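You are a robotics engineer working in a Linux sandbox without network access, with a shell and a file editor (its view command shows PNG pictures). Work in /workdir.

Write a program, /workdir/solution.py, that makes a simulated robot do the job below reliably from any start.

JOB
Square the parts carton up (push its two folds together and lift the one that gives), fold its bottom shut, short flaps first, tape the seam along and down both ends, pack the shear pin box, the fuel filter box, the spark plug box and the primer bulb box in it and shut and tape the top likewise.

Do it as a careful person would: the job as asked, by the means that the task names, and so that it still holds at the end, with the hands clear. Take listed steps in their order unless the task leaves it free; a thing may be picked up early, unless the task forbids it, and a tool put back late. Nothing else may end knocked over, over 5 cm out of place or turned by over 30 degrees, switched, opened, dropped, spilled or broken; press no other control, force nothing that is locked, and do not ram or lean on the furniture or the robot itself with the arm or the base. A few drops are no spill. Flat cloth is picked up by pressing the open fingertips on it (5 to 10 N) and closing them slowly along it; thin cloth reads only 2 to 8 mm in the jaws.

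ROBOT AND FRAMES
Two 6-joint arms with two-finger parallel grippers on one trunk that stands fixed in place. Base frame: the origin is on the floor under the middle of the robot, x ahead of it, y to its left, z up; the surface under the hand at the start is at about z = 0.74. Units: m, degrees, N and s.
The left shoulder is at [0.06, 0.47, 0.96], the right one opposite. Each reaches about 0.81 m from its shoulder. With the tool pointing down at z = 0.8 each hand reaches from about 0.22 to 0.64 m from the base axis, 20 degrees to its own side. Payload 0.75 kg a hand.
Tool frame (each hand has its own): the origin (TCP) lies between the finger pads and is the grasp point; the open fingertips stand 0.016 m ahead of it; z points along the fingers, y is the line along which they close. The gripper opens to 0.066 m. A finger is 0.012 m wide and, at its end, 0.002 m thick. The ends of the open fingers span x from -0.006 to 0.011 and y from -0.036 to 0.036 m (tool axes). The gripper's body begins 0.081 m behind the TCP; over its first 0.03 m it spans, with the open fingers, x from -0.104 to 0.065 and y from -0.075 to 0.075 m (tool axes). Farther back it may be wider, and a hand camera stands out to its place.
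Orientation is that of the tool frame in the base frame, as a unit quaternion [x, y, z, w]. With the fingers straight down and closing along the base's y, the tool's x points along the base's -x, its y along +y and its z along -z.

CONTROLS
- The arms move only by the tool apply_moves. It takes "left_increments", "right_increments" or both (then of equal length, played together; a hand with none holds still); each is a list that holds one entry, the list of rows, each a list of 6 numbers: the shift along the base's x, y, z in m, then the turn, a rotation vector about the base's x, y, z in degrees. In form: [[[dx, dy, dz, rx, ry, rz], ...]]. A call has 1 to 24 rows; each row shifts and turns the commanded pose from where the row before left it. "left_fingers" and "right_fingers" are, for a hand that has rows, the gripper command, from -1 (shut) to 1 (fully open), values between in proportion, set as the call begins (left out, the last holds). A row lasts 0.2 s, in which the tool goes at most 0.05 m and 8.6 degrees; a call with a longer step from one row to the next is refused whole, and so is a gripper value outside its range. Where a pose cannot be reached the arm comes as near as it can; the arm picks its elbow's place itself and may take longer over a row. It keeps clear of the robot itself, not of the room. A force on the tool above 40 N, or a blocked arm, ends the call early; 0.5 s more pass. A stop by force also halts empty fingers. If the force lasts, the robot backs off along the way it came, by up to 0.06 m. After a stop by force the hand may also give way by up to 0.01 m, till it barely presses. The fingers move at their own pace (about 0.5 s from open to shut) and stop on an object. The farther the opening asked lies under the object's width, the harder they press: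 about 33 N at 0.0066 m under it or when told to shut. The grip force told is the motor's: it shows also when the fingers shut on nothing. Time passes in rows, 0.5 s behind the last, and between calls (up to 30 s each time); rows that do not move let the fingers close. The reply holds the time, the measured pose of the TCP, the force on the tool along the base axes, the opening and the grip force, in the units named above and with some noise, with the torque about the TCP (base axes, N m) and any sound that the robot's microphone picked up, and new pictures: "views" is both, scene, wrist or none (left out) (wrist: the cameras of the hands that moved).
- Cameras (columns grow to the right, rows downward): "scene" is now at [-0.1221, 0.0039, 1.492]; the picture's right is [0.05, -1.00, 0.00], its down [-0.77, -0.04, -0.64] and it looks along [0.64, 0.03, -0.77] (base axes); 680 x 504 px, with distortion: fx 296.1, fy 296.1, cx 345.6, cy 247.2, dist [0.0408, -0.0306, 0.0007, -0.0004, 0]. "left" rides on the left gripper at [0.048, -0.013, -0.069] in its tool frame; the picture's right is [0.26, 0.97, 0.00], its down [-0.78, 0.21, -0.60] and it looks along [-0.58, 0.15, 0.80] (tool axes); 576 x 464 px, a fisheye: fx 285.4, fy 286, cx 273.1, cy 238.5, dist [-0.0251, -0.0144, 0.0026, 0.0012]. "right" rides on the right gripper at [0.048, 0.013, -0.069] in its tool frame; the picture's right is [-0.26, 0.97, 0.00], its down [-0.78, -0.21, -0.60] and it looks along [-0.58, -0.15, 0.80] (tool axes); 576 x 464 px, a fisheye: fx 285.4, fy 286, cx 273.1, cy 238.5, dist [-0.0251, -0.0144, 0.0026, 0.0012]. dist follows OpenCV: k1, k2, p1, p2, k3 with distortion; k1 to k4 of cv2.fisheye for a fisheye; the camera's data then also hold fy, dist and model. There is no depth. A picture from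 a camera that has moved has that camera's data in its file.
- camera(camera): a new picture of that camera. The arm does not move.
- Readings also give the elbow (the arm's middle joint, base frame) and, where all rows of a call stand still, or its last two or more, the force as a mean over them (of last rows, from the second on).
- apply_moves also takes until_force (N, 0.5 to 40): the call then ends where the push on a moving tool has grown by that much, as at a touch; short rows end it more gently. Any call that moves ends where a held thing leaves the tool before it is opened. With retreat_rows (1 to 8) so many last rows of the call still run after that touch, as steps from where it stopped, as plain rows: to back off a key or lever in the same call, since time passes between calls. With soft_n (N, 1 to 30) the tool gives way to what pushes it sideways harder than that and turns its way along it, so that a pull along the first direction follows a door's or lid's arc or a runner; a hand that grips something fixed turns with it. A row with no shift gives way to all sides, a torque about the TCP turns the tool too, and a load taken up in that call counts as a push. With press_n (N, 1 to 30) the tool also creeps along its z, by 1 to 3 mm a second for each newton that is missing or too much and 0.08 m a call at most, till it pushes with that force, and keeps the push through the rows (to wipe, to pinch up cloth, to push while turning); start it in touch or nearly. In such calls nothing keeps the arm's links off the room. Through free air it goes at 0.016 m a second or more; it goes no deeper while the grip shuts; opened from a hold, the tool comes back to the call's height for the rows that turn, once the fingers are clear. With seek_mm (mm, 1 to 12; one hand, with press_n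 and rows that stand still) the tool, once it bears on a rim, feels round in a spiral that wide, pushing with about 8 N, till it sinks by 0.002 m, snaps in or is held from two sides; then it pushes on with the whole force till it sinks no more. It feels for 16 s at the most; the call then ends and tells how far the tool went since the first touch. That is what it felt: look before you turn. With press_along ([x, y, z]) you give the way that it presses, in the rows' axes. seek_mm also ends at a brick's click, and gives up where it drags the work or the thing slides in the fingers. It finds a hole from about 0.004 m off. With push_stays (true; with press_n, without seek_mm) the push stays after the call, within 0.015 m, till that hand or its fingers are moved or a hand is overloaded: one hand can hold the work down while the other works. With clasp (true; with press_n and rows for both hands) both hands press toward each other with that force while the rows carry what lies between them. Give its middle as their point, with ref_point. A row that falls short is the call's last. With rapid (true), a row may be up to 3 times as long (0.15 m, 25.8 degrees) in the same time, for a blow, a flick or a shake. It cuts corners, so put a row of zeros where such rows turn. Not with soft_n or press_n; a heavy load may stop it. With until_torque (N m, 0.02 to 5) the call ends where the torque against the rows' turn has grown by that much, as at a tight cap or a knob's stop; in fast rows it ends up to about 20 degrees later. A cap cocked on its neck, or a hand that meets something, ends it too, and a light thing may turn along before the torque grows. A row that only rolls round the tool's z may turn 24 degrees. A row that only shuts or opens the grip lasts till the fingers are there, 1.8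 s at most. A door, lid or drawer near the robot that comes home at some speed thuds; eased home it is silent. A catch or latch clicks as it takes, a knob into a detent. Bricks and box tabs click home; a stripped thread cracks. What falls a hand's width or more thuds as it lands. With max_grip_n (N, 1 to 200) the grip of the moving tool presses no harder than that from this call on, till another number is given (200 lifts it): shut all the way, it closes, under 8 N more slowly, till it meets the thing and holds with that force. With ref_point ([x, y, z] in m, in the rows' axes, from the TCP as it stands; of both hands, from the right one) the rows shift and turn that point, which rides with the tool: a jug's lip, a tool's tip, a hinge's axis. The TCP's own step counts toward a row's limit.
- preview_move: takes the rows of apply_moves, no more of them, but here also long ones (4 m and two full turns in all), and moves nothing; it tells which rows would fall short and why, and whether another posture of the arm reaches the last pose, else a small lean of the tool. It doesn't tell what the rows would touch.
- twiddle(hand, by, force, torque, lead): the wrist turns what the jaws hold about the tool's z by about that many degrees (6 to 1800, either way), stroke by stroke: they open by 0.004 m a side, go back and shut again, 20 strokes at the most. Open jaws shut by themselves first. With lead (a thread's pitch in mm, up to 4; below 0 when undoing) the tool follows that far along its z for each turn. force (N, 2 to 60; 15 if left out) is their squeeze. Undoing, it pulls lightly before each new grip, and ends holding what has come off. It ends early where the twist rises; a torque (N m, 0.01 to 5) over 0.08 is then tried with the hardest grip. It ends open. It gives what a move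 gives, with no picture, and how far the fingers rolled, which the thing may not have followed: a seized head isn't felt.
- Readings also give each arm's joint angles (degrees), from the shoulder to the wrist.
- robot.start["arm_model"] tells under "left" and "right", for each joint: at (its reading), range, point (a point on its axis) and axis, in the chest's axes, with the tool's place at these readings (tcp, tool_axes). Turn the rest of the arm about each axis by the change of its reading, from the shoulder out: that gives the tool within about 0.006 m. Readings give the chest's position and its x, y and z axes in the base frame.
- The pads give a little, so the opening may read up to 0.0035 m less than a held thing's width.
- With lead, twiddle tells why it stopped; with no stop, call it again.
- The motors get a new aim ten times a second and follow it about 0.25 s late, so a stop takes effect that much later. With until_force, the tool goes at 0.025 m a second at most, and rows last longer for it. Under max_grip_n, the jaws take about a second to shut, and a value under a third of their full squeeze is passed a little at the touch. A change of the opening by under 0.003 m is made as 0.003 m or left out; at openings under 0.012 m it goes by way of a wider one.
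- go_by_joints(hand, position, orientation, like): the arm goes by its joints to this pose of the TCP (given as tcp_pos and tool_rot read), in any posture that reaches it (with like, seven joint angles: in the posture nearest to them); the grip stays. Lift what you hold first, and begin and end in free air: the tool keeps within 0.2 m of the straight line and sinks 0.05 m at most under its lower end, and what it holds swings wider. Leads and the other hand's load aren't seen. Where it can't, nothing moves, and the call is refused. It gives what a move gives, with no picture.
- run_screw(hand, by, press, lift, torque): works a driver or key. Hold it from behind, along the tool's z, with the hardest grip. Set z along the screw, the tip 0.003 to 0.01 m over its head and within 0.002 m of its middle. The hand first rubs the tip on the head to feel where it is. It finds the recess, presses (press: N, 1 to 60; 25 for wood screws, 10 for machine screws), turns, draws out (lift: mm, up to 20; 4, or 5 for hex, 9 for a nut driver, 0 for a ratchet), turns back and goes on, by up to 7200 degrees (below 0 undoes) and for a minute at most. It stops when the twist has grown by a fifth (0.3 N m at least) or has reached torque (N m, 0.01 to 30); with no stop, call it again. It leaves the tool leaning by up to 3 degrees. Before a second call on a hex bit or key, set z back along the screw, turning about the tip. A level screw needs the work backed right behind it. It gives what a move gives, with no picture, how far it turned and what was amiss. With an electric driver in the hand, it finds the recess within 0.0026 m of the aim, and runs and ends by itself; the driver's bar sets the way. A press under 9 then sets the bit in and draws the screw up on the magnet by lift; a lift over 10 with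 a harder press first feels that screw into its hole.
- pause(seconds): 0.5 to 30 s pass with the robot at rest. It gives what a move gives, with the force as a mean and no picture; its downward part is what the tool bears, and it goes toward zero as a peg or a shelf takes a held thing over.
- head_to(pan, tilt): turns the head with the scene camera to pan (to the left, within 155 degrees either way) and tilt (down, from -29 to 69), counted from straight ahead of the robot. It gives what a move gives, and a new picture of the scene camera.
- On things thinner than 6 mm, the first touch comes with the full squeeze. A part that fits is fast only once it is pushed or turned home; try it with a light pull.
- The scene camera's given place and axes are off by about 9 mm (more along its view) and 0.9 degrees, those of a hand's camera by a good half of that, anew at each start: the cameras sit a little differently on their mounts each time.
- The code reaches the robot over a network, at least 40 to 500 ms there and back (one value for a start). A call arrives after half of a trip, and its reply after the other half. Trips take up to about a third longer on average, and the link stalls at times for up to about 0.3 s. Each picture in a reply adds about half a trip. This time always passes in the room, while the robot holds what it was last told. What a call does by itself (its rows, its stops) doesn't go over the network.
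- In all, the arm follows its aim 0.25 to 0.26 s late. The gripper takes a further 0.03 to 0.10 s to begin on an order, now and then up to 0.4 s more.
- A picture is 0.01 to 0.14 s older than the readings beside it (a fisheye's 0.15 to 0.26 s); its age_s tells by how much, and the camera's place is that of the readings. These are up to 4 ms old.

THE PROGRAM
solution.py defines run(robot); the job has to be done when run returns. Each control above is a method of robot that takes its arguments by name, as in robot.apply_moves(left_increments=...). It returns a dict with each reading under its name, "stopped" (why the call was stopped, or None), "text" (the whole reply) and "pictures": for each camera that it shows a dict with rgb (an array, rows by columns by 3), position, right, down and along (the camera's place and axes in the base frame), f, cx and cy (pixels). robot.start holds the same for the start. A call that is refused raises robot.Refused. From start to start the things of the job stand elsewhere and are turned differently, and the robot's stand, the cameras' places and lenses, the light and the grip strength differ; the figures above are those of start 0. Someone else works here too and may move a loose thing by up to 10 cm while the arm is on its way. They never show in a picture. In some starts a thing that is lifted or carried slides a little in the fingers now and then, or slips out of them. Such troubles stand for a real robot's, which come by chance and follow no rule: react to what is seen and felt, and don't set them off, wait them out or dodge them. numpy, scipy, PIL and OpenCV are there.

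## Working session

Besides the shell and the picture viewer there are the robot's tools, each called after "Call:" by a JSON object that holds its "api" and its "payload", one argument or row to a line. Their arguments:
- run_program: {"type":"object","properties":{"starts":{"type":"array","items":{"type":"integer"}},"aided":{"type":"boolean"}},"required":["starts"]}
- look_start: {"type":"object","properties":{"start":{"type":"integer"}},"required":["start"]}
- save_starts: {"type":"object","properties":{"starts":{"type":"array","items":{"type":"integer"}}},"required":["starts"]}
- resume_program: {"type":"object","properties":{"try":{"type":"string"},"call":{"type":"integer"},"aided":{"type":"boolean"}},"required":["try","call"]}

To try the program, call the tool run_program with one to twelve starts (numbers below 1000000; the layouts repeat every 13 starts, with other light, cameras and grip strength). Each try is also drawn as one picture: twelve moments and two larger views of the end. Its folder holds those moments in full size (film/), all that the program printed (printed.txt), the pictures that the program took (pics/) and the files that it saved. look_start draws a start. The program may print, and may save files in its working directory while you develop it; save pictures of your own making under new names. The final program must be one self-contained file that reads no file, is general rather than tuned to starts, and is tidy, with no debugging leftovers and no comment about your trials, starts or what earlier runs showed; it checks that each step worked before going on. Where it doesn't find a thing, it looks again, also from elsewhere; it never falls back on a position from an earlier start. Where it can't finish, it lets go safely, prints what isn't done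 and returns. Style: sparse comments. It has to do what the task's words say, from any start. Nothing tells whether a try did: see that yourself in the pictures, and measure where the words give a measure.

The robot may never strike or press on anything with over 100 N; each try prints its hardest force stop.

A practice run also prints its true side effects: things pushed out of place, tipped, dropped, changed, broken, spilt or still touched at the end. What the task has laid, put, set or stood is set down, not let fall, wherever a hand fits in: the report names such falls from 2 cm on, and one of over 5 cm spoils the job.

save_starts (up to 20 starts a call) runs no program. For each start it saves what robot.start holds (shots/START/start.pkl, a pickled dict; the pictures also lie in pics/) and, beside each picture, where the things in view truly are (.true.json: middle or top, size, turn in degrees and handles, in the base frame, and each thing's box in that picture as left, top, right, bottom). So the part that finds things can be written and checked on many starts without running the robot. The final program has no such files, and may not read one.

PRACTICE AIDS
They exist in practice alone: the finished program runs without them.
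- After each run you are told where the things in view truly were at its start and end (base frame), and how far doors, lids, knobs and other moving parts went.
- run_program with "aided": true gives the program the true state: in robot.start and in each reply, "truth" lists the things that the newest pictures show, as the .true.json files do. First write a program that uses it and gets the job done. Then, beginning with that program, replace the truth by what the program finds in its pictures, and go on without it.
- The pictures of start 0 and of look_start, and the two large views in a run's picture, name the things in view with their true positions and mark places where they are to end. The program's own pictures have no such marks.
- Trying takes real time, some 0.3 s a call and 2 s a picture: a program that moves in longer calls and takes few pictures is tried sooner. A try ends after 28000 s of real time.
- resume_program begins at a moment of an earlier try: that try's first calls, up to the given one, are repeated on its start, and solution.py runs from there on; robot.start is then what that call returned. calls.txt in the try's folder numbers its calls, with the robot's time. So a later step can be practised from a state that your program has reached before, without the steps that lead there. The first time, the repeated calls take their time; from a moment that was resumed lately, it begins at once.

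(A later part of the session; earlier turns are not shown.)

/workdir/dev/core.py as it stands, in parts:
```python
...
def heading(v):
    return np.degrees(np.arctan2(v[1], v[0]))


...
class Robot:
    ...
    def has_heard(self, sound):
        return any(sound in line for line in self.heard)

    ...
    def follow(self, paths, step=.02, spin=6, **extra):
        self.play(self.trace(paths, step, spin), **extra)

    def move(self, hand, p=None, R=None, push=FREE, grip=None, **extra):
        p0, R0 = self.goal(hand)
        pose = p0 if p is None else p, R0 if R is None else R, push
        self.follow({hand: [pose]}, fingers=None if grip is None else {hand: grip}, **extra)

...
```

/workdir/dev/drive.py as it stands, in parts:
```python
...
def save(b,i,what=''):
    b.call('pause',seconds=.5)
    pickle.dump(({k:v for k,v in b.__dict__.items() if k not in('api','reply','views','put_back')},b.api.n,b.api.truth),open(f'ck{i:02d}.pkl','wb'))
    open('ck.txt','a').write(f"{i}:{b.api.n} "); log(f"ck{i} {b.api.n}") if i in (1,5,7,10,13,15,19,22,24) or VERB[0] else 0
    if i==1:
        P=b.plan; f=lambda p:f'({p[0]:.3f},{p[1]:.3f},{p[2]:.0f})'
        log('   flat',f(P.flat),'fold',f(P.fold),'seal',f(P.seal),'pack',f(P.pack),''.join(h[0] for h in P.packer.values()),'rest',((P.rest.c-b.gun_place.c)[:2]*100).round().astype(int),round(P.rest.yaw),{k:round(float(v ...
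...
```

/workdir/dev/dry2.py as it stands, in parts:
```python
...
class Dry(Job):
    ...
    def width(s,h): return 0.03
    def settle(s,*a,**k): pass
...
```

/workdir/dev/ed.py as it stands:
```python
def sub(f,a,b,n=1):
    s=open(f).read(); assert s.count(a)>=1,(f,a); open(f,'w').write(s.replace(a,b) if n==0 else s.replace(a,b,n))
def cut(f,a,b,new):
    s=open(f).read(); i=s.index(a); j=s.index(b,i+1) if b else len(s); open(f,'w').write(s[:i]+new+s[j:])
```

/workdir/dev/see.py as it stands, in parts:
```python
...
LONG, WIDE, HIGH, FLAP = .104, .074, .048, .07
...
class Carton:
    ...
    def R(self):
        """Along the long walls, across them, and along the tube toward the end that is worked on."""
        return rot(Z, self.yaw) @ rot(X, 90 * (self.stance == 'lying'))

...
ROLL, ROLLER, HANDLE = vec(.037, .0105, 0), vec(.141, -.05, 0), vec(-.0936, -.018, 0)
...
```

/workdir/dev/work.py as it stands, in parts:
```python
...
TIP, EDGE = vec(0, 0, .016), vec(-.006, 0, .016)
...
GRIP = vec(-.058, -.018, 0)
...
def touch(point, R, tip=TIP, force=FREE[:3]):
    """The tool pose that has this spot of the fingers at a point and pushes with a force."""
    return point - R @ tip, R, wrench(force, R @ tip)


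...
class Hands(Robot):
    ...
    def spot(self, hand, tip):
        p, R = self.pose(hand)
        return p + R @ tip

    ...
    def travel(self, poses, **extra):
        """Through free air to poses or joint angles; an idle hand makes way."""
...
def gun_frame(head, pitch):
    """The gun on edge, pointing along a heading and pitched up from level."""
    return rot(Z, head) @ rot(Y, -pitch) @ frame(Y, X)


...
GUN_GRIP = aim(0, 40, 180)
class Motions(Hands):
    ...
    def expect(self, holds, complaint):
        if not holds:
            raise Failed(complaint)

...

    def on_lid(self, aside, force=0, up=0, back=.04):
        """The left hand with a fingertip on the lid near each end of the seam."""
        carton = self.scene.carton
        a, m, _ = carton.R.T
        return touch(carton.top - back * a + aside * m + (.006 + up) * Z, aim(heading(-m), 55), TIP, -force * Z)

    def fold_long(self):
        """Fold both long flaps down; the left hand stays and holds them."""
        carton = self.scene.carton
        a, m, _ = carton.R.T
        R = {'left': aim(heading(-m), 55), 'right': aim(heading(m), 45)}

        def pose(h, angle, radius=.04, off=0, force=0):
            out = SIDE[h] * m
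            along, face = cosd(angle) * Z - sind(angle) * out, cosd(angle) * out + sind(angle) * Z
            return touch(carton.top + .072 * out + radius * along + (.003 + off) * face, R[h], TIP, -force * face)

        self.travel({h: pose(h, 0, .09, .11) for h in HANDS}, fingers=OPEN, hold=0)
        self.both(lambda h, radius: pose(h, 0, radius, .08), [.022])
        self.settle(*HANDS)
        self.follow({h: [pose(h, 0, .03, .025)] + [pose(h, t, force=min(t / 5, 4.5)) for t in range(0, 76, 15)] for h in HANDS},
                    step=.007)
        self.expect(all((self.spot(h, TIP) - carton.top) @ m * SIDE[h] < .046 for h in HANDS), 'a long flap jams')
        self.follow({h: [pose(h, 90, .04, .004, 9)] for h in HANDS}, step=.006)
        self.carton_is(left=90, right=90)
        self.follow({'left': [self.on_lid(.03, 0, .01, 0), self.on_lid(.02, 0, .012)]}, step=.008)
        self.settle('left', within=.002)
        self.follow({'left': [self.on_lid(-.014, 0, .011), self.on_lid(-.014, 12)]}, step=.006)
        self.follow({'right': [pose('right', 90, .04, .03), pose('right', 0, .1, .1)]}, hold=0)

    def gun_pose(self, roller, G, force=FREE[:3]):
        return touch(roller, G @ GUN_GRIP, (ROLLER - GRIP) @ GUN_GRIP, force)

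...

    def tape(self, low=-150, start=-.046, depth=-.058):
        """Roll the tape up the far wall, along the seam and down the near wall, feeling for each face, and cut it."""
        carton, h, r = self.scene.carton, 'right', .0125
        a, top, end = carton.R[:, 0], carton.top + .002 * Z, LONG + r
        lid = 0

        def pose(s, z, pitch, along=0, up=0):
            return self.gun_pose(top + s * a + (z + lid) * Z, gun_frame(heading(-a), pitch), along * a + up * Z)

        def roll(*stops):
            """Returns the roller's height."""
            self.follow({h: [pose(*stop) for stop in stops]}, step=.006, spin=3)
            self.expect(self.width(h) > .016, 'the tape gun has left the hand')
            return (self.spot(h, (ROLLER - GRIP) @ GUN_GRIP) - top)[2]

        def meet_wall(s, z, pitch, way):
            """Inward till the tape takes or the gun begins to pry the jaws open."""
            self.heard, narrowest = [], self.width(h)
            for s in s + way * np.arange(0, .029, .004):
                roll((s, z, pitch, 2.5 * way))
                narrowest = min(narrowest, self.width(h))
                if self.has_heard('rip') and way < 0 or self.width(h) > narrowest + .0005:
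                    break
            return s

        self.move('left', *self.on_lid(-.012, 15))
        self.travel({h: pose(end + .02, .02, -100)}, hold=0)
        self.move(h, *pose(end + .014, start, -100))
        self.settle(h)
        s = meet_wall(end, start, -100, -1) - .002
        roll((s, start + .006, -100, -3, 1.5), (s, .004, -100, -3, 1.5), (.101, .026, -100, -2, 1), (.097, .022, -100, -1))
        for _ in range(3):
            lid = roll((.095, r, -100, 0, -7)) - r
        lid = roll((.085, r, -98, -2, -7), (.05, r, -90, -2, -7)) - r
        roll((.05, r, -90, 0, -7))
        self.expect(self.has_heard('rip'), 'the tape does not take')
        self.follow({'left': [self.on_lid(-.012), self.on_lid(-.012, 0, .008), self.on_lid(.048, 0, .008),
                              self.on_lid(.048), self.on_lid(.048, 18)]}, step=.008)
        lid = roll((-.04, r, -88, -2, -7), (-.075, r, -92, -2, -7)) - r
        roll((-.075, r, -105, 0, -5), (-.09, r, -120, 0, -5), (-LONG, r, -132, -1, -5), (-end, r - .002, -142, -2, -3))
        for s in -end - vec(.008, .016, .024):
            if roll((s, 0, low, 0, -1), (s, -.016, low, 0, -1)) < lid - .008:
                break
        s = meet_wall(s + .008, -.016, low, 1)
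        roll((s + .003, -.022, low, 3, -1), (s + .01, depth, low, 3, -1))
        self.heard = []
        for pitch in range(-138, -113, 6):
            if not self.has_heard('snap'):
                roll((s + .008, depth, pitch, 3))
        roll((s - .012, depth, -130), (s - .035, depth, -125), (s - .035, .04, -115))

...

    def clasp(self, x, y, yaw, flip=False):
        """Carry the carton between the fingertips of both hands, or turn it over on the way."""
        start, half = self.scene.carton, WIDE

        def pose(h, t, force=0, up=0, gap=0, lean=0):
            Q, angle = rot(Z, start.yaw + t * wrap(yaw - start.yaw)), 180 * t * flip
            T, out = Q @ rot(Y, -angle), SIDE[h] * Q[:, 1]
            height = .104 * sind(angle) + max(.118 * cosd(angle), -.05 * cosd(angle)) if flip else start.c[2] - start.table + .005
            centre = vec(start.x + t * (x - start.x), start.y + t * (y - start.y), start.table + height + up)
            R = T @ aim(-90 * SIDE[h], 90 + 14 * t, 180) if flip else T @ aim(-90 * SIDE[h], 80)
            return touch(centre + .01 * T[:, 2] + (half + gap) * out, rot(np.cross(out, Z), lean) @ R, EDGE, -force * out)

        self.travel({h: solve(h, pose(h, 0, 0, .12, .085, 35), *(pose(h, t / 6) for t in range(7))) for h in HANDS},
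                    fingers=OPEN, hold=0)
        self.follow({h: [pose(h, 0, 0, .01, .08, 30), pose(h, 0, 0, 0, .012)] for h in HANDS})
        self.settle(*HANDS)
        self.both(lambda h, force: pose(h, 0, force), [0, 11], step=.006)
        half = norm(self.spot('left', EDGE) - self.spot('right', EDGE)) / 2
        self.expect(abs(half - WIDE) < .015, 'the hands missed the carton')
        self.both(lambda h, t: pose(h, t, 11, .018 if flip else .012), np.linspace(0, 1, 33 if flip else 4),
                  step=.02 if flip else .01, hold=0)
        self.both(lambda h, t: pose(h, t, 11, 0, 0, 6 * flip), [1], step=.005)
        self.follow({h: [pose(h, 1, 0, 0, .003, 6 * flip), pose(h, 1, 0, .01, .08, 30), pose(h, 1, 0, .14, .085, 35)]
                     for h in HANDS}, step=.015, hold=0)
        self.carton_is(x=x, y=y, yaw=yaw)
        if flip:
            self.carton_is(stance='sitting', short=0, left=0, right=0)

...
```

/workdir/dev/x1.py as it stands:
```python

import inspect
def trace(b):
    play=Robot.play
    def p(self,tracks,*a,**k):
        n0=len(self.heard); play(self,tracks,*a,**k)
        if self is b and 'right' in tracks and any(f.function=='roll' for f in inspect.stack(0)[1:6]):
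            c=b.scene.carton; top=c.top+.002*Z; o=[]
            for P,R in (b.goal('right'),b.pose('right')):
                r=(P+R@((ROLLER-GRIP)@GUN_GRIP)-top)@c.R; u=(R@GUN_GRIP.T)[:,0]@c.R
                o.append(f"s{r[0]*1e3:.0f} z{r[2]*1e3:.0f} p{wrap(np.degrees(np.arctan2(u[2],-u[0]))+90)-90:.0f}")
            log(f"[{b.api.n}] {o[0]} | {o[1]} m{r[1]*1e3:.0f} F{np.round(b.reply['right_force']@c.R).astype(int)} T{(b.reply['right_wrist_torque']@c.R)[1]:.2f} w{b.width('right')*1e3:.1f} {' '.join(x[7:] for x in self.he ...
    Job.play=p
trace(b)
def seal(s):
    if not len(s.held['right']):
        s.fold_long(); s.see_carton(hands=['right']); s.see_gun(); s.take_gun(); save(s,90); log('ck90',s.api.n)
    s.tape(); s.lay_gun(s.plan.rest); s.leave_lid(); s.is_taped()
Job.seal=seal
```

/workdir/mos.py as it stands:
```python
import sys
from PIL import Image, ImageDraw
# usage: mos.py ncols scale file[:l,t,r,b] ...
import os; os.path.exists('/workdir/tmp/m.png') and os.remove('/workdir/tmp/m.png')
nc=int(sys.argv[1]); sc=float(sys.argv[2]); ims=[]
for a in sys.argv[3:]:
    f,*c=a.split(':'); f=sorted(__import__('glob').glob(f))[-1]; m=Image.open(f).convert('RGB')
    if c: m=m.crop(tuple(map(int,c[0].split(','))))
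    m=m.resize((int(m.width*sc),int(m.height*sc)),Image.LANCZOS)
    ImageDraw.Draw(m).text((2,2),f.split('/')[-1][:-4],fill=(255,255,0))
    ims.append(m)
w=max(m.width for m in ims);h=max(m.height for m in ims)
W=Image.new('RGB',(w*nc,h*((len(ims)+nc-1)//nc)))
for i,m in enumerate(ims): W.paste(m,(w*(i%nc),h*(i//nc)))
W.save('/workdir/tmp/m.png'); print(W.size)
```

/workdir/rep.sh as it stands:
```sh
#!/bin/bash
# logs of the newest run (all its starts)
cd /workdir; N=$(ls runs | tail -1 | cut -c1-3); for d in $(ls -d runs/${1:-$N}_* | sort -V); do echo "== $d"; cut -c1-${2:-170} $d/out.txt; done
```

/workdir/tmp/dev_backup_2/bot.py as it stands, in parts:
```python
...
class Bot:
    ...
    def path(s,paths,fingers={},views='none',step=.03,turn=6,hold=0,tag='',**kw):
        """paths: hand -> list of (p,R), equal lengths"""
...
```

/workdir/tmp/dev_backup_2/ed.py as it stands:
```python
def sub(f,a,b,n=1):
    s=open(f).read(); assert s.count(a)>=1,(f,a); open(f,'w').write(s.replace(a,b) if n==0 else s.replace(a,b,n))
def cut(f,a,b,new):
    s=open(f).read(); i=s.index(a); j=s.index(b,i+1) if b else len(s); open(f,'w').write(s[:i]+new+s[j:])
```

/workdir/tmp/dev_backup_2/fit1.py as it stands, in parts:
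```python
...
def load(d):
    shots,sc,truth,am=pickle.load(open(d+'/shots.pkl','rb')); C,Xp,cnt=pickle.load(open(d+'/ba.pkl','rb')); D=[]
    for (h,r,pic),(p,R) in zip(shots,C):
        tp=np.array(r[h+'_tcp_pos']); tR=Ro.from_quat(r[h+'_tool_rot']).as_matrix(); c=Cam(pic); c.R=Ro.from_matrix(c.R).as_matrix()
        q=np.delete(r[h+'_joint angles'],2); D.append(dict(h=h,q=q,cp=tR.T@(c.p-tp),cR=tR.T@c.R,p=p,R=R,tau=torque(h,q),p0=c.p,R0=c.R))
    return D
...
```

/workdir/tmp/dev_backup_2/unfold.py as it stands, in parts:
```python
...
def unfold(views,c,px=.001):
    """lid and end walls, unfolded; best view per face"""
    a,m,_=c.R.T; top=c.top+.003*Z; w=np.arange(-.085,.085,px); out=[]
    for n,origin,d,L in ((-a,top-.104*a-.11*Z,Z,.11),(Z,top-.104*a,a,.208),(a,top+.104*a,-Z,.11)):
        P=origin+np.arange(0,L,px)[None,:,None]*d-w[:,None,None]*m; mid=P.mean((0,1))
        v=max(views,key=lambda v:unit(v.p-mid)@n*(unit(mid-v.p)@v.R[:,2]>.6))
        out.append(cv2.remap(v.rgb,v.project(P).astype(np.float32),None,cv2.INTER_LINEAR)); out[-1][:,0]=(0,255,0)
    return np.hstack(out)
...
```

Call:
{"api": "resume_program", "payload": {
  "try": "076_start1",
  "call": 311,
  "aided": true
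}}

```text
start 1: the program ran to its end; ended at 721 s after 54 calls; force stops 0; side effects: none; picture: runs/079_start1/film.png
truly, at the start (base frame, m): shear pin box middle [0.346, -0.28, 0.752], turned 173.0 degrees; parts carton inside top [0.376, 0.022, 0.813], turned -88.0 degrees; fuel filter box middle [0.414, 0.189, 0.758], turned -82.0 degrees; spark plug box middle [0.344, 0.232, 0.753], turned -99.0 degrees; primer bulb box middle [0.454, -0.253, 0.756], turned -66.0 degrees; parts carton back bottom flap middle [0.339, -0.119, 0.751], turned to 0.0 degrees (shut 90.0, open 0.0); parts carton back wall middle [0.423, -0.116, 0.751], turned to 178.0 degrees (shut 90.0, open 0.0); parts carton left bottom flap middle [0.337, 0.051, 0.748], turned to 0.0 degrees (shut 90.0, open 0.0); parts carton front bottom flap middle [0.335, 0.021, 0.742], turned to 0.0 degrees (shut 90.0, open 0.0); parts carton back top flap middle [0.507, -0.113, 0.751], turned to 0.0 degrees (shut 90.0, open 0.0); parts carton left wall middle [0.417, 0.054, 0.748], turned to 2.0 degrees (shut 90.0, open 0.0); parts carton left top flap middle [0.497, 0.057, 0.748], turned to 0.0 degrees (shut 90.0, open 0.0); parts carton front top flap middle [0.502, 0.027, 0.742], turned to 0.0 degrees (shut 90.0, open 0.0)
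truly, at the end (base frame, m): parts carton middle [0.423, -0.021, 0.859], turned 166.0 degrees; shear pin box middle [0.365, -0.635, 0.752], turned 152.0 degrees; parts carton inside top [0.406, -0.09, 0.901], turned 166.0 degrees; fuel filter box middle [0.533, 0.308, 0.758], turned -19.0 degrees; spark plug box middle [0.356, 0.325, 0.753], turned 154.0 degrees; primer bulb box middle [0.562, -0.285, 0.756], turned -161.0 degrees; parts carton right bottom flap middle [0.345, -0.073, 0.901], turned to 93.3 degrees (shut 90.0, open 0.0); parts carton right wall middle [0.31, -0.067, 0.859], turned to 92.5 degrees (shut 90.0, open 0.0); parts carton front bottom flap middle [0.414, -0.055, 0.907], turned to 90.4 degrees (shut 90.0, open 0.0); parts carton back bottom flap middle [0.403, -0.127, 0.907], turned to 90.4 degrees (shut 90.0, open 0.0); parts carton right top flap middle [0.31, -0.066, 0.779], turned to 1.1 degrees (shut 90.0, open 0.0); parts carton back wall middle [0.394, -0.161, 0.859], turned to 87.5 degrees (shut 90.0, open 0.0); parts carton front top flap middle [0.423, -0.022, 0.775], turned to 1.9 degrees (shut 90.0, open 0.0); parts carton back top flap middle [0.394, -0.162, 0.775], turned to -0.6 degrees (shut 90.0, open 0.0)
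truly, parts that move: parts carton back bottom flap turns from 90 (shut) to 0 (open) degrees: 0 at the start, 0 to 90.5 on the way, 90.4 at the end; parts carton back wall turns from 90 (shut) to 0 (open) degrees: 178 at the start, 87.4 to 178 on the way, 87.5 at the end; parts carton left bottom flap turns from 90 (shut) to 0 (open) degrees: 0 at the start, 0 to 96.7 on the way, 96.7 at the end; parts carton front bottom flap turns from 90 (shut) to 0 (open) degrees: 0 at the start, 0 to 90.4 on the way, 90.4 at the end; parts carton back top flap turns from 90 (shut) to 0 (open) degrees: 0 at the start, -3.1 to 0.6 on the way, -0.6 at the end; parts carton left wall turns from 90 (shut) to 0 (open) degrees: 2 at the start, 2 to 92.5 on the way, 92.5 at the end; parts carton left top flap turns from 90 (shut) to 0 (open) degrees: 0 at the start, -1.3 to 0 on the way, -1.3 at the end; parts carton front top flap turns from 90 (shut) to 0 (open) degrees: 0 at the start, 0 to 5 on the way, 1.9 at the end
```

```bash
cd /workdir; ./rep.sh
```

```text
== runs/079_start1
[319] s116 z-46 p-100 | s117 z-46 p-100 m-0 F[ 9  5 -3] T-0.37 w21.7 
[320] s113 z-46 p-100 | s115 z-47 p-100 m-2 F[11  6 -2] T-0.41 w21.7 
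[321] s108 z-46 p-100 | s113 z-48 p-101 m-4 F[ 9  3 -3] T-0.36 w21.7 
[322] s104 z-46 p-100 | s110 z-48 p-101 m-6 F[14  6 -1] T-0.44 w22.0 rip
[323] s97 z22 p-100 | s94 z21 p-99 m1 F[ 3  4 -3] T-0.00 w21.7 rip
[324] s95 z13 p-100 | s94 z9 p-100 m-4 F[ 1  2 -1] T-0.09 w21.7 rip
[325] s95 z9 p-100 | s94 z9 p-100 m-4 F[2 2 1] T0.01 w21.7 
[326] s95 z9 p-100 | s94 z9 p-100 m-4 F[5 4 4] T0.12 w21.7 
[327] s50 z9 p-90 | s43 z8 p-89 m-3 F[ 0 -1  0] T0.09 w21.7 rip
[328] s50 z8 p-90 | s45 z8 p-89 m-4 F[1 1 0] T0.51 w21.7 
[331] s-75 z8 p-92 | s-82 z8 p-91 m-4 F[3 2 4] T0.35 w21.7 rip, rip, rip
[333] s-117 z6 p-142 | s-122 z1 p-140 m-3 F[ 1  2 -3] T0.33 w21.7 
[334] s-125 z-20 p-150 | s-122 z-17 p-150 m-3 F[-2  4 -2] T0.35 w21.7 
[335] s-117 z-20 p-150 | s-113 z-17 p-150 m-5 F[-6  1 -5] T0.59 w21.7 
[336] s-113 z-20 p-150 | s-109 z-19 p-150 m-2 F[-4  1 -5] T0.91 w22.0 
[337] s-108 z-20 p-150 | s-107 z-18 p-150 m-2 F[-6  6 -4] T0.95 w22.4 
[338] s-98 z-62 p-150 | s-99 z-61 p-149 m-2 F[-6  3 -4] T1.22 w23.4 
[339] s-100 z-62 p-138 | s-97 z-57 p-139 m-3 F[-7  1 -4] T0.53 w23.4 
[340] s-100 z-62 p-132 | s-102 z-57 p-132 m1 F[-10   0  -3] T0.68 w23.4 
[341] s-100 z-62 p-126 | s-106 z-55 p-126 m4 F[-11   1   1] T0.87 w23.4 
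[342] s-101 z-62 p-120 | s-109 z-52 p-120 m8 F[-8 -1  2] T1.07 w23.4 
[343] s-100 z-62 p-114 | s-110 z-48 p-113 m10 F[-8  0  1] T1.03 w23.4 
  !! call 344 heard: snap
[345] s-144 z36 p-115 | s-142 z35 p-115 m-3 F[ 0  0 -7] T0.17 w23.4 snap
   [358] fit sta (412,-91,-11.6) a90 s61 l91 r92 d(3,3,-3.1) q0.95 | a93 s97/93 l90/90
   [365] taped False ######............ .................. 1.00 s
ck13 366
```

```bash
cd /workdir; cat > dev/t26.py <<'E'
import sys,pickle
from drive import *
from PIL import Image
views,c,scene=pickle.load(open(sys.argv[1],'rb'))
Image.fromarray(np.vstack([cv2.resize(unfold.unfold(views,c),(1284,510))[80:430],cv2.resize(np.hstack([v.rgb for v in views[-3:]]),(1284,345))])).save('/workdir/tmp/m.png')
E
cd dev; python3 t26.py ../runs/079_start1/walls365.pkl
```

```text
(no output)
```

View /workdir/tmp/m.png

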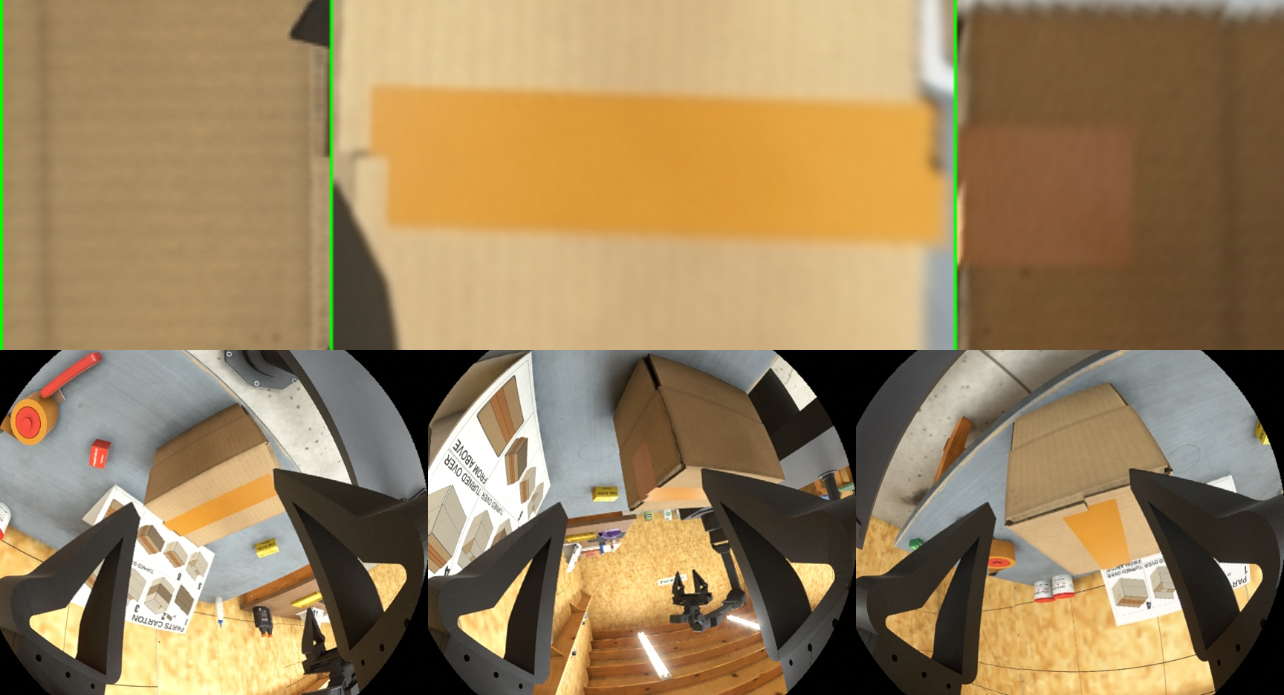

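```bash
cd /workdir; ls runs/064*/walls* runs/073*/walls*; python3 mos.py 1 2.5 runs/073_start1/walls355.png:0,40,428,130 $(for f in runs/064*/walls*.png; do echo $f:0,40,428,130; done); cut -c1-130 runs/064_start0/out.txt | head -50
```

```text
runs/064_start0/walls384.pkl
runs/064_start0/walls384.png
runs/064_start0/walls464.pkl
runs/064_start0/walls464.png
runs/064_start0/walls534.pkl
runs/064_start0/walls534.png
runs/073_start1/walls355.pkl
runs/073_start1/walls355.png
(1070, 900)
   [283] fit sta (390,-3,-90.2) a96 s58 l5 r0 d(2,-3,0.5) q0.95 | a88 s86/86 l0/-0
   > not yet: it does not come out right
   [298] fit sta (389,-4,-89.5) a96 s68 l5 r1 d(-1,-1,0.6) q0.95 | a88 s91/90 l0/-0
   [312] fit sta (413,-139,-0.8) a96 s68 l1 r0 d(15,-1,-0.8) q0.94 | a87 s91/90 l0/-0
   [328] fit sta (403,-137,-0.7) a96 s68 l90 r90 d(-10,2,0.1) q0.96 | a92 s91/91 l87/90
   [354] s-86 m3 z6 p-91 | s-81 m0 z7 p-92 w21.6 rip, rip, rip
   [357] s-130 m4 z-15 p-149 | s-128 m0 z-15 p-150 w21.6 rip
   [358] s-118 m2 z-12 p-150 | s-122 m-0 z-15 p-150 w21.6 
   [359] s-117 m3 z-13 p-150 | s-118 m-0 z-15 p-150 w21.6 
   [360] s-116 m2 z-43 p-149 | s-117 m0 z-42 p-150 w21.6 rip
   [361] s-115 m3 z-72 p-149 | s-117 m0 z-70 p-150 w21.6 
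  !! call 362 heard: snap
   [362] s-120 m10 z-62 p-121 | s-117 m0 z-70 p-120 w22.4 snap
   [364] s-144 m3 z33 p-115 | s-142 m0 z33 p-115 w22.4 
   > rip rip rip, rip rip, rip, rip rip rip snap -7
   [377] fit sta (402,-140,-4.5) a96 s68 l90 r94 d(-1,-3,-3.8) q0.96 | a92 s91/91 l90/90
   > tape 1.0 [0.008 0.068]
   > not yet: it does not come out right
   > not yet: the tape gun has been moved
   [434] s-84 m0 z7 p-91 | s-80 m0 z8 p-92 w21.6 rip, rip, rip
   [437] s-129 m0 z-16 p-149 | s-127 m0 z-14 p-150 w21.6 rip
   [438] s-116 m-2 z-13 p-151 | s-121 m0 z-14 p-150 w21.6 
   [439] s-114 m-0 z-15 p-150 | s-116 m0 z-14 p-150 w21.6 rip
   [440] s-113 m-1 z-43 p-149 | s-114 m0 z-41 p-150 w21.8 rip
   [441] s-112 m-2 z-70 p-149 | s-114 m0 z-69 p-150 w21.8 
  !! call 442 heard: snap
   [442] s-114 m9 z-60 p-121 | s-114 m0 z-69 p-120 w22.6 snap
   [444] s-138 m-0 z32 p-115 | s-139 m0 z34 p-115 w22.6 
   > rip rip rip, rip rip, rip, rip rip rip rip snap -6
   > tape 1.0 [0.008 0.068]
   > not yet: it does not come out right
   [504] s-84 m1 z6 p-91 | s-79 m-0 z7 p-92 w21.6 rip, rip, rip
   [507] s-129 m-2 z-21 p-149 | s-127 m-0 z-15 p-150 w21.6 rip
   [508] s-116 m-3 z-15 p-151 | s-121 m0 z-15 p-150 w21.6 
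   [509] s-114 m-3 z-16 p-150 | s-116 m-0 z-15 p-150 w21.6 
   [510] s-112 m-3 z-45 p-150 | s-114 m0 z-42 p-150 w21.8 rip
   [511] s-112 m-4 z-73 p-149 | s-114 m-0 z-70 p-150 w21.8 
   [512] s-115 m5 z-62 p-121 | s-114 m0 z-70 p-120 w22.4 
   [514] s-139 m-2 z30 p-115 | s-139 m0 z33 p-115 w22.4 
   > rip rip, rip rip, rip, rip rip rip -7
  !! call 515 heard: snap
   > tape 1.0 [0.012 0.068]
   > not yet: it does not come out right
FAILED shutting and taping the bottom | it does not come out right | persist:41 < seal:260 < go:55 < run:34
[535] at l [ 312  330 1063] e[0 0 2] F[-2  2 -1] w66 | r [ 236 -119  961] e[ 0 -3  1] F[ 0 -3 -2] w66
```

View /workdir/tmp/m.png

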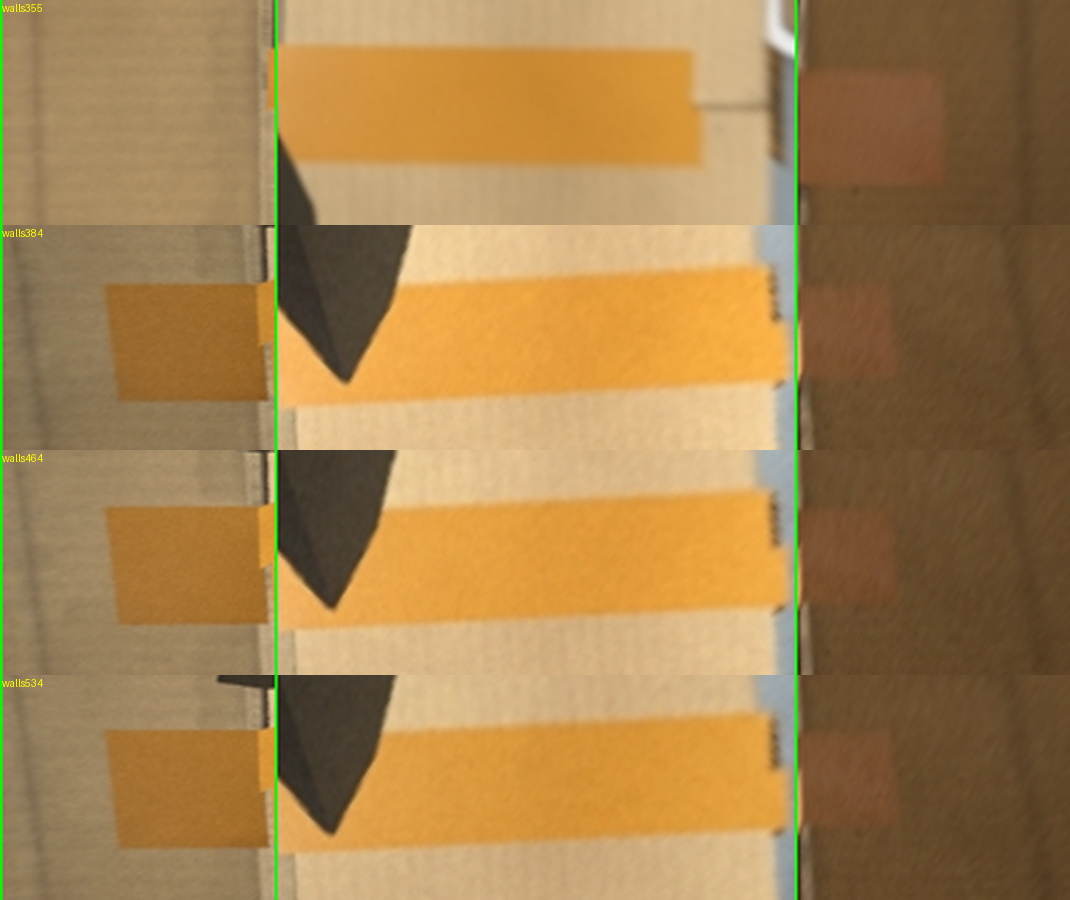

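```bash
cd /workdir; python3 - <<'E'
import sys; sys.path.insert(0,'dev')
from ed import *
cut('dev/work.py','        roll((s, start + .006','        self.heard = []\n        for pitch','''        roll((s, start + .006, -100, -3, 1.5), (s, .004, -100, -3, 1.5), (.102, .026, -100, -2, 1), (.099, .022, -100))
        for _ in range(2):
            lid = roll((.099, r, -100, 0, -8)) - r
        lid = roll((.085, r, -98, -2, -8), (.05, r, -90, -2, -8)) - r
        roll((.05, r, -90, 0, -8))
        self.expect(self.has_heard('rip'), 'the tape does not take')
        self.follow({'left': [self.on_lid(-.012), self.on_lid(-.012, 0, .008), self.on_lid(.048, 0, .008),
                              self.on_lid(.048), self.on_lid(.048, 18)]}, step=.008)
        for s in (-.01, -.075):
            lid = roll((s, r, -90, -2, -8)) - r
        roll((-.078, r, -110, 0, -7), (-.078, r - .003, low, 0, -8))
        for s in -end - vec(.002, .01, .018):
            if roll((s, r - .003, low, -1, -8), (s, -.001, low)) < lid + .004:
                break
        s = meet_wall(s + .006, -.001, low, 1)
        roll((s + .003, -.007, low, 3, -1), (s + .01, depth, low, 3, -1))
''')
E
cat > dev/x2.py <<'E'
from PIL import Image
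E
```

```text
(no output)
```

Call:
{"api": "resume_program", "payload": {
  "try": "076_start1",
  "call": 311,
  "aided": true
}}

```text
start 1: the program ran to its end; ended at 724 s after 57 calls; force stops 0; side effects: none; picture: runs/080_start1/film.png
truly, at the start (base frame, m): shear pin box middle [0.346, -0.28, 0.752], turned 173.0 degrees; parts carton inside top [0.376, 0.022, 0.813], turned -88.0 degrees; fuel filter box middle [0.414, 0.189, 0.758], turned -82.0 degrees; spark plug box middle [0.344, 0.232, 0.753], turned -99.0 degrees; primer bulb box middle [0.454, -0.253, 0.756], turned -66.0 degrees; parts carton back bottom flap middle [0.339, -0.119, 0.751], turned to 0.0 degrees (shut 90.0, open 0.0); parts carton back wall middle [0.423, -0.116, 0.751], turned to 178.0 degrees (shut 90.0, open 0.0); parts carton left bottom flap middle [0.337, 0.051, 0.748], turned to 0.0 degrees (shut 90.0, open 0.0); parts carton front bottom flap middle [0.335, 0.021, 0.742], turned to 0.0 degrees (shut 90.0, open 0.0); parts carton back top flap middle [0.507, -0.113, 0.751], turned to 0.0 degrees (shut 90.0, open 0.0); parts carton left wall middle [0.417, 0.054, 0.748], turned to 2.0 degrees (shut 90.0, open 0.0); parts carton left top flap middle [0.497, 0.057, 0.748], turned to 0.0 degrees (shut 90.0, open 0.0); parts carton front top flap middle [0.502, 0.027, 0.742], turned to 0.0 degrees (shut 90.0, open 0.0)
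truly, at the end (base frame, m): parts carton middle [0.436, 0.081, 0.859], turned 150.0 degrees; shear pin box middle [0.365, -0.635, 0.752], turned 152.0 degrees; parts carton inside top [0.4, 0.018, 0.901], turned 150.0 degrees; fuel filter box middle [0.533, 0.308, 0.758], turned -19.0 degrees; spark plug box middle [0.356, 0.325, 0.753], turned 154.0 degrees; primer bulb box middle [0.562, -0.285, 0.756], turned -161.0 degrees; parts carton right wall middle [0.309, 0.07, 0.859], turned to 87.2 degrees (shut 90.0, open 0.0); parts carton right bottom flap middle [0.339, 0.051, 0.901], turned to 93.3 degrees (shut 90.0, open 0.0); parts carton back bottom flap middle [0.373, -0.016, 0.928], turned to 53.3 degrees (shut 90.0, open 0.0); parts carton front bottom flap middle [0.423, 0.058, 0.932], turned to 46.7 degrees (shut 90.0, open 0.0); parts carton right top flap middle [0.309, 0.07, 0.779], turned to 1.1 degrees (shut 90.0, open 0.0); parts carton back wall middle [0.359, -0.041, 0.859], turned to 92.8 degrees (shut 90.0, open 0.0); parts carton left bottom flap middle [0.456, -0.012, 0.899], turned to 96.7 degrees (shut 90.0, open 0.0); parts carton front top flap middle [0.435, 0.08, 0.775], turned to 1.9 degrees (shut 90.0, open 0.0); parts carton back top flap middle [0.359, -0.042, 0.775], turned to -0.9 degrees (shut 90.0, open 0.0); parts carton left wall middle [0.486, -0.031, 0.859], turned to 87.2 degrees (shut 90.0, open 0.0)
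truly, parts that move: parts carton back bottom flap turns from 90 (shut) to 0 (open) degrees: 0 at the start, 0 to 90.5 on the way, 53.3 at the end; parts carton back wall turns from 90 (shut) to 0 (open) degrees: 178 at the start, 87.4 to 178 on the way, 92.8 at the end; parts carton left bottom flap turns from 90 (shut) to 0 (open) degrees: 0 at the start, 0 to 96.7 on the way, 96.7 at the end; parts carton front bottom flap turns from 90 (shut) to 0 (open) degrees: 0 at the start, 0 to 83.8 on the way, 46.7 at the end; parts carton back top flap turns from 90 (shut) to 0 (open) degrees: 0 at the start, -1.6 to 0.6 on the way, -0.9 at the end; parts carton left wall turns from 90 (shut) to 0 (open) degrees: 2 at the start, 2 to 87.2 on the way, 87.2 at the end; parts carton left top flap turns from 90 (shut) to 0 (open) degrees: 0 at the start, -1.3 to 0 on the way, -1.3 at the end; parts carton front top flap turns from 90 (shut) to 0 (open) degrees: 0 at the start, 0 to 6.5 on the way, 1.9 at the end
```

```bash
cd /workdir; ./rep.sh; cd dev; python3 t26.py ../runs/080_start1/walls*.pkl
```

```text
== runs/080_start1
[318] s116 z-46 p-100 | s117 z-48 p-100 m0 F[ 6  3 -4] T-0.39 w21.7 
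[319] s113 z-46 p-100 | s115 z-50 p-100 m-1 F[12  6 -2] T-0.25 w21.7 
[320] s108 z-46 p-100 | s112 z-48 p-100 m-1 F[ 7  4 -5] T-0.61 w21.7 
[321] s104 z-46 p-100 | s110 z-48 p-101 m-3 F[10  4 -4] T-0.36 w22.0 
[322] s100 z-46 p-100 | s107 z-48 p-101 m-4 F[13  6 -1] T-0.46 w22.0 rip
[323] s99 z22 p-100 | s100 z24 p-100 m1 F[-2 -1 -6] T0.04 w21.7 rip
[324] s99 z12 p-100 | s105 z8 p-101 m-6 F[6 3 2] T-0.39 w21.7 
[325] s99 z8 p-100 | s108 z4 p-101 m-7 F[ 4  0 -2] T-0.68 w21.7 
[326] s50 z4 p-90 | s70 z-8 p-93 m-15 F[ 3 -1 -7] T-1.51 w25.5 
[327] s50 z-8 p-90 | s70 z-19 p-93 m-15 F[11  4 -1] T-0.83 w25.5 
  !! call 329 heard: snap
[329] s-10 z-8 p-90 | s3 z-22 p-91 m-13 F[ 9  1 -3] T-1.00 w24.1 snap
[330] s-75 z-22 p-90 | s-83 z-35 p-89 m-8 F[-1  0 -7] T-0.17 w21.7 
[332] s-78 z-38 p-150 | s-84 z-56 p-147 m-7 F[ 0  3 -2] T0.49 w21.7 
[333] s-119 z-49 p-150 | s-116 z-46 p-150 m-2 F[ 2 -2 -5] T0.54 w21.7 
[334] s-113 z-49 p-150 | s-104 z-43 p-151 m-3 F[-1  3 -4] T0.42 w21.7 
[335] s-108 z-49 p-150 | s-100 z-45 p-151 m-3 F[-2  5 -5] T0.28 w21.7 
[336] s-104 z-49 p-150 | s-94 z-45 p-151 m-5 F[ 0  1 -7] T0.32 w21.7 
[337] s-100 z-49 p-150 | s-91 z-44 p-151 m-4 F[-3  7 -4] T0.39 w21.7 
[338] s-96 z-49 p-150 | s-87 z-45 p-151 m-6 F[-1  3 -7] T0.33 w21.7 
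[339] s-92 z-49 p-150 | s-83 z-45 p-151 m-5 F[ 1  1 -4] T0.58 w21.7 
[340] s-88 z-49 p-150 | s-79 z-45 p-151 m-5 F[-1  3 -5] T0.55 w21.7 
[341] s-84 z-49 p-150 | s-75 z-45 p-151 m-5 F[ 0  4 -6] T0.41 w21.7 
[342] s-74 z-106 p-150 | s-66 z-102 p-150 m-5 F[-1  2 -6] T0.27 w21.7 
[343] s-76 z-106 p-138 | s-64 z-104 p-139 m-8 F[-1  0 -8] T0.31 w21.7 
[344] s-77 z-106 p-132 | s-64 z-105 p-133 m-7 F[ 1 -2 -7] T0.44 w21.7 
[345] s-76 z-106 p-126 | s-62 z-103 p-128 m-5 F[ 0  0 -4] T0.33 w21.7 
[346] s-76 z-106 p-120 | s-64 z-106 p-121 m-8 F[ 0  0 -5] T0.26 w21.7 
[347] s-76 z-106 p-114 | s-65 z-101 p-116 m-2 F[-1 -3 -6] T0.14 w21.7 
[349] s-119 z-8 p-115 | s-116 z-9 p-115 m0 F[ 2  0 -7] T0.26 w21.7 
   [362] fit sta (400,21,-29.2) a90 s61 l92 r92 d(-9,114,-20.6) q0.94 | a87 s97/93 l47/53
   [368] taped False ###############... .................. 0.39 
ck13 369
```

View /workdir/tmp/m.png

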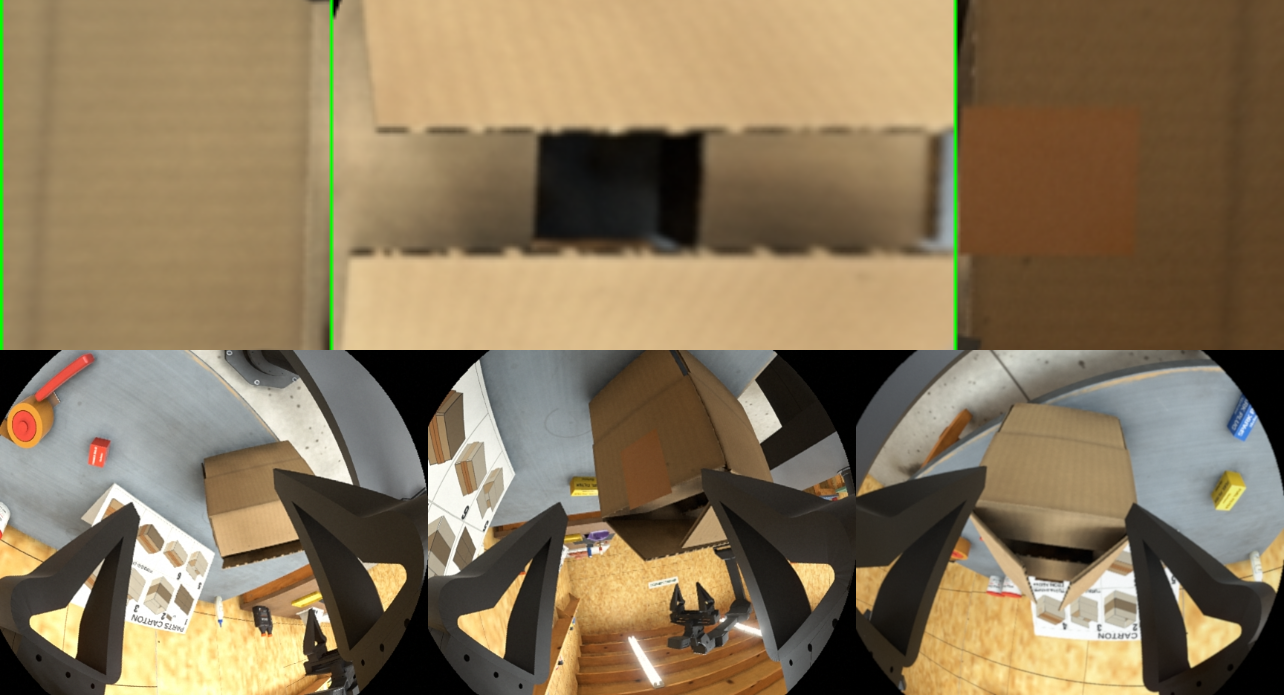

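```bash
cd /workdir
python3 - <<'E'
import sys; sys.path.insert(0,'dev')
from ed import *
cut('dev/work.py','    def on_lid(','    def fold_long','''    def on_lid(self, aside, force=0, up=0, back=.04):
        """The left hand's fingertips on the lid: on the seam one to each flap, else both beside the tape."""
        carton = self.scene.carton
        a, m, _ = carton.R.T
        return touch(carton.top - back * a + aside * m + (.006 + up) * Z, aim(heading(-m) + 35 * (aside == 0), 55), TIP, -force * Z)

''')
sub('dev/work.py','''        self.follow({'left': [self.on_lid(.03, 0, .01, 0), self.on_lid(.02, 0, .012)]}, step=.008)
        self.settle('left', within=.002)
        self.follow({'left': [self.on_lid(-.014, 0, .011), self.on_lid(-.014, 12)]}, step=.006)
''','''        self.follow({'left': [self.on_lid(.03, 0, .01, 0), self.on_lid(.02, 0, .012), self.on_lid(0, 0, .012)]}, step=.008)
        self.settle('left', within=.002)
        self.move('left', *self.on_lid(0, 12), step=.006)
''')
cut('dev/work.py','    def tape(self','    def clasp','''    def tape(self, low=-150, start=-.046, depth=-.058):
        """Roll the tape up the far wall, along the seam and down the near wall, feeling for each face, and cut it."""
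        carton, h, r = self.scene.carton, 'right', .0125
        a, top, end = carton.R[:, 0], carton.top + .002 * Z, LONG + r
        lid = 0

        def pose(s, z, pitch, along=0, up=0):
            return self.gun_pose(top + s * a + (z + lid) * Z, gun_frame(heading(-a), pitch), along * a + up * Z)

        def roll(*stops):
            """Returns where the roller has got to, along the seam and in height."""
            self.follow({h: [pose(*stop) for stop in stops]}, step=.006, spin=3)
            self.expect(self.width(h) > .016, 'the tape gun has left the hand')
            return ((self.spot(h, (ROLLER - GRIP) @ GUN_GRIP) - top) @ carton.R)[::2]

        def along_lid(s, pitch, drag=-2):
            got, height = roll((s, r, pitch, drag, -8))
            self.expect(abs(got - s) < .016 and abs(height - r) < .02, 'the roller is caught')
            return height - r

        def meet_wall(s, z, pitch, way):
            """Inward till the tape starts or the gun begins to pry the jaws open."""
            self.heard, narrowest = [], self.width(h)
            for s in s + way * np.arange(0, .029, .004):
                got = roll((s, z, pitch, 2.5 * way))[0]
                narrowest = min(narrowest, self.width(h))
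                if self.has_heard('rip') and way < 0 or self.width(h) > narrowest + .0005:
                    break
            return s, got

        self.move('left', *self.on_lid(0, 15))
        self.travel({h: pose(end + .02, .02, -100)}, hold=0)
        self.move(h, *pose(end + .014, start, -100))
        self.settle(h)
        s, got = meet_wall(end, start, -100, -1)
        landing = np.clip(got - .017, .085, .1)
        roll((s - .002, start + .006, -100, -3, 1.5), (s - .002, .004, -100, -3, 1.5), (landing + .004, .024, -100, -2, 1),
             (landing, .022, -100))
        for _ in range(2):
            lid = along_lid(landing, -100, -1)
        self.heard = []
        lid = along_lid(.035, -90)
        lid = along_lid(.035, -90, 0)
        self.expect(self.has_heard('rip'), 'the tape does not take')
        self.follow({'left': [self.on_lid(0), self.on_lid(0, 0, .015), self.on_lid(.048, 0, .015),
                              self.on_lid(.048), self.on_lid(.048, 18)]}, step=.008)
        for s in (-.02, -.075):
            lid = along_lid(s, -90)
        roll((-.078, r, -110, 0, -7), (-.078, r - .003, low, 0, -8))
        for s in -end - vec(.002, .01, .018):
            if roll((s, r - .003, low, -1, -8), (s, -.001, low))[1] < lid + .004:
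                break
        s, _ = meet_wall(s + .006, -.001, low, 1)
        roll((s + .003, -.007, low, 3, -1), (s + .01, depth, low, 3, -1))
        self.heard = []
        for pitch in range(-138, -113, 6):
            if not self.has_heard('snap'):
                roll((s + .008, depth, pitch, 3))
        roll((s - .012, depth, -130), (s - .035, depth, -125), (s - .035, .04, -115))

    def leave_lid(self):
        self.follow({'left': [self.on_lid(.048, 0, .06), self.on_lid(.14, 0, .12)]}, hold=0)

''')
E
echo '{"snap":0,"run":"071","step":12,"stop":13,"pre":"exec(open(\"/workdir/dev/x1.py\").read())"}' > dev/cfg.json; cat dev/dry2.py | head -70
```

```text
"""offline pass through the job with perfect perception"""
import sys,traceback
from data import *
import job
from job import *
job.print=lambda *a: builtins.print('   >',*a)
NOISE=0; rng=np.random.default_rng(0)
class Dry(Job):
    def __init__(s,scene):
        s.scene=scene; s.arm={h:Arm(h) for h in HANDS}; s.held={h:GUN[:0] for h in HANDS}; s.heard=[]; s.put_back={}; s.worst=(0,''); s.n=0
        for h in HANDS: s.arm[h].q=HOME
    def play(s,tracks,*a,**k):
        import inspect
        if inspect.stack()[1].function=='travel':
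            c=s.crowding(tracks)
            if c>s.worst[0]: s.worst=(round(c,1),inspect.stack()[2].function)
        for h,t in tracks.items(): s.arm[h].q=np.array(t[-1][:6]); assert margin(s.arm[h].q)>0,(h,s.arm[h].q)
        s.n+=1
    def anchor(s,h,q): s.arm[h].q=q
    def pose(s,h): return s.goal(h)
    def joints(s,h): return s.arm[h].q
    def width(s,h): return 0.03
    def settle(s,*a,**k): pass
    def expect(s,ok,why):
        if not ok and not any(w in why for w in('missed','jams','not take')): raise Failed(why)
    def look(s,*h): return h
    def box_below(s,h,name): return s.scene.boxes[name]
    def gun_is_there(s): return True
    def see_box(s,name,views=None):
        if views is None: assert s.watch(s.scene.boxes[name].c,s.facing(s.scene.boxes[name].c))
        return s.scene.boxes[name]
    def see_gun(s,views=None): assert s.watch(s.scene.gun.c,['right']); return s.scene.gun
    def see_carton(s,*free,hands=HANDS):
        assert len(s.watch(s.scene.carton.c,hands))==len(hands); c=s.scene.carton; k=NOISE*(len(hands)==2)
        s.scene.carton=replace(c,x=c.x+k*.005*rng.normal(),y=c.y+k*.005*rng.normal(),yaw=c.yaw+k*2.5*rng.normal(),alpha=c.alpha+k*3*rng.normal()*('alpha' in free))
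        return s.scene.carton
    def see_held(s,h,name,inhand): return inhand
    def call(s,*a,**k): pass
    def withdraw(s,*h): raise
    def is_taped(s): return True
    def put_box(s,h,name,inhand,box,above):
        if above<.09: builtins.print('     ',h,name,'to',box.c[:2].round(2),round(box.yaw))
        super().put_box(h,name,inhand,box,above)
    def slide(s,*a): builtins.print('      slide',a[0],np.round(a[1:],2)); super().slide(*a)
    def drag_gun(s,to,R): builtins.print('      drag',round(np.degrees(np.arccos(-R[2,2]))),round(heading(R[:,1]))-90,to.c[:2].round(2),round(to.yaw)); super().drag_gun(to,R)
Scene.is_packed=lambda *a:True
from copy import deepcopy
from collections import Counter
for S in map(int,sys.argv[1:]):
  sc0=pickle.load(open(f'../tmp/scene{S}.pkl','rb')); t=time.time(); builtins.print('layout',S); f=f'../tmp/plan{S}.pkl'; fails=Counter(); pr=builtins.print
  for it in range(1+int(os.environ.get('MC',0))):
    sc=deepcopy(sc0); b=Dry(sc); NOISE=it>0; what='plan'
    if it: builtins.print=lambda *a:0
    try:
        if os.path.exists(f) and (it or not os.environ.get('NEW')): b.plan=pickle.load(open(f,'rb'))
        else:
            b.plan=P=Plan(sc); pickle.dump(b.plan,open(f,'wb')); g=lambda p:f'({p[0]:.3f},{p[1]:.3f},{p[2]:.0f})'
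            builtins.print('   flat',g(P.flat),'fold',g(P.fold),'seal',g(P.seal),'pack',g(P.pack),''.join(h[0] for h in P.packer.values()),'rest',((P.rest.c-sc.gun.c)[:2]*100).round().astype(int),round(P.rest.yaw),{k:round(float(v),1) for k,v in P.strain.items() if v>.3})
        b.gun_place=sc.gun; steps=b.steps()[1:]
        if it: sc.boxes=dict(parked); steps=steps[4:]
        for what,act,*args in steps:
            if 'gun ready' in what: parked=dict(sc.boxes)
            b.worst=(0,''); act(*args)
            if b.worst[0]>4.5: fails['crowd '+what+' '+b.worst[1]]+=1
    except Exception as e:
        fails['FAILED '+what+' | '+str(e).split('[')[0]+' | '+' < '.join(f'{t.name}:{t.lineno}' for t in traceback.extract_tb(e.__traceback__)[::-1][:5])]+=1
        if not it: break
  builtins.print=pr
  for k,v in fails.items(): pr('  ',v,k)
  pr(f'   {time.time()-t:.0f}s')
```

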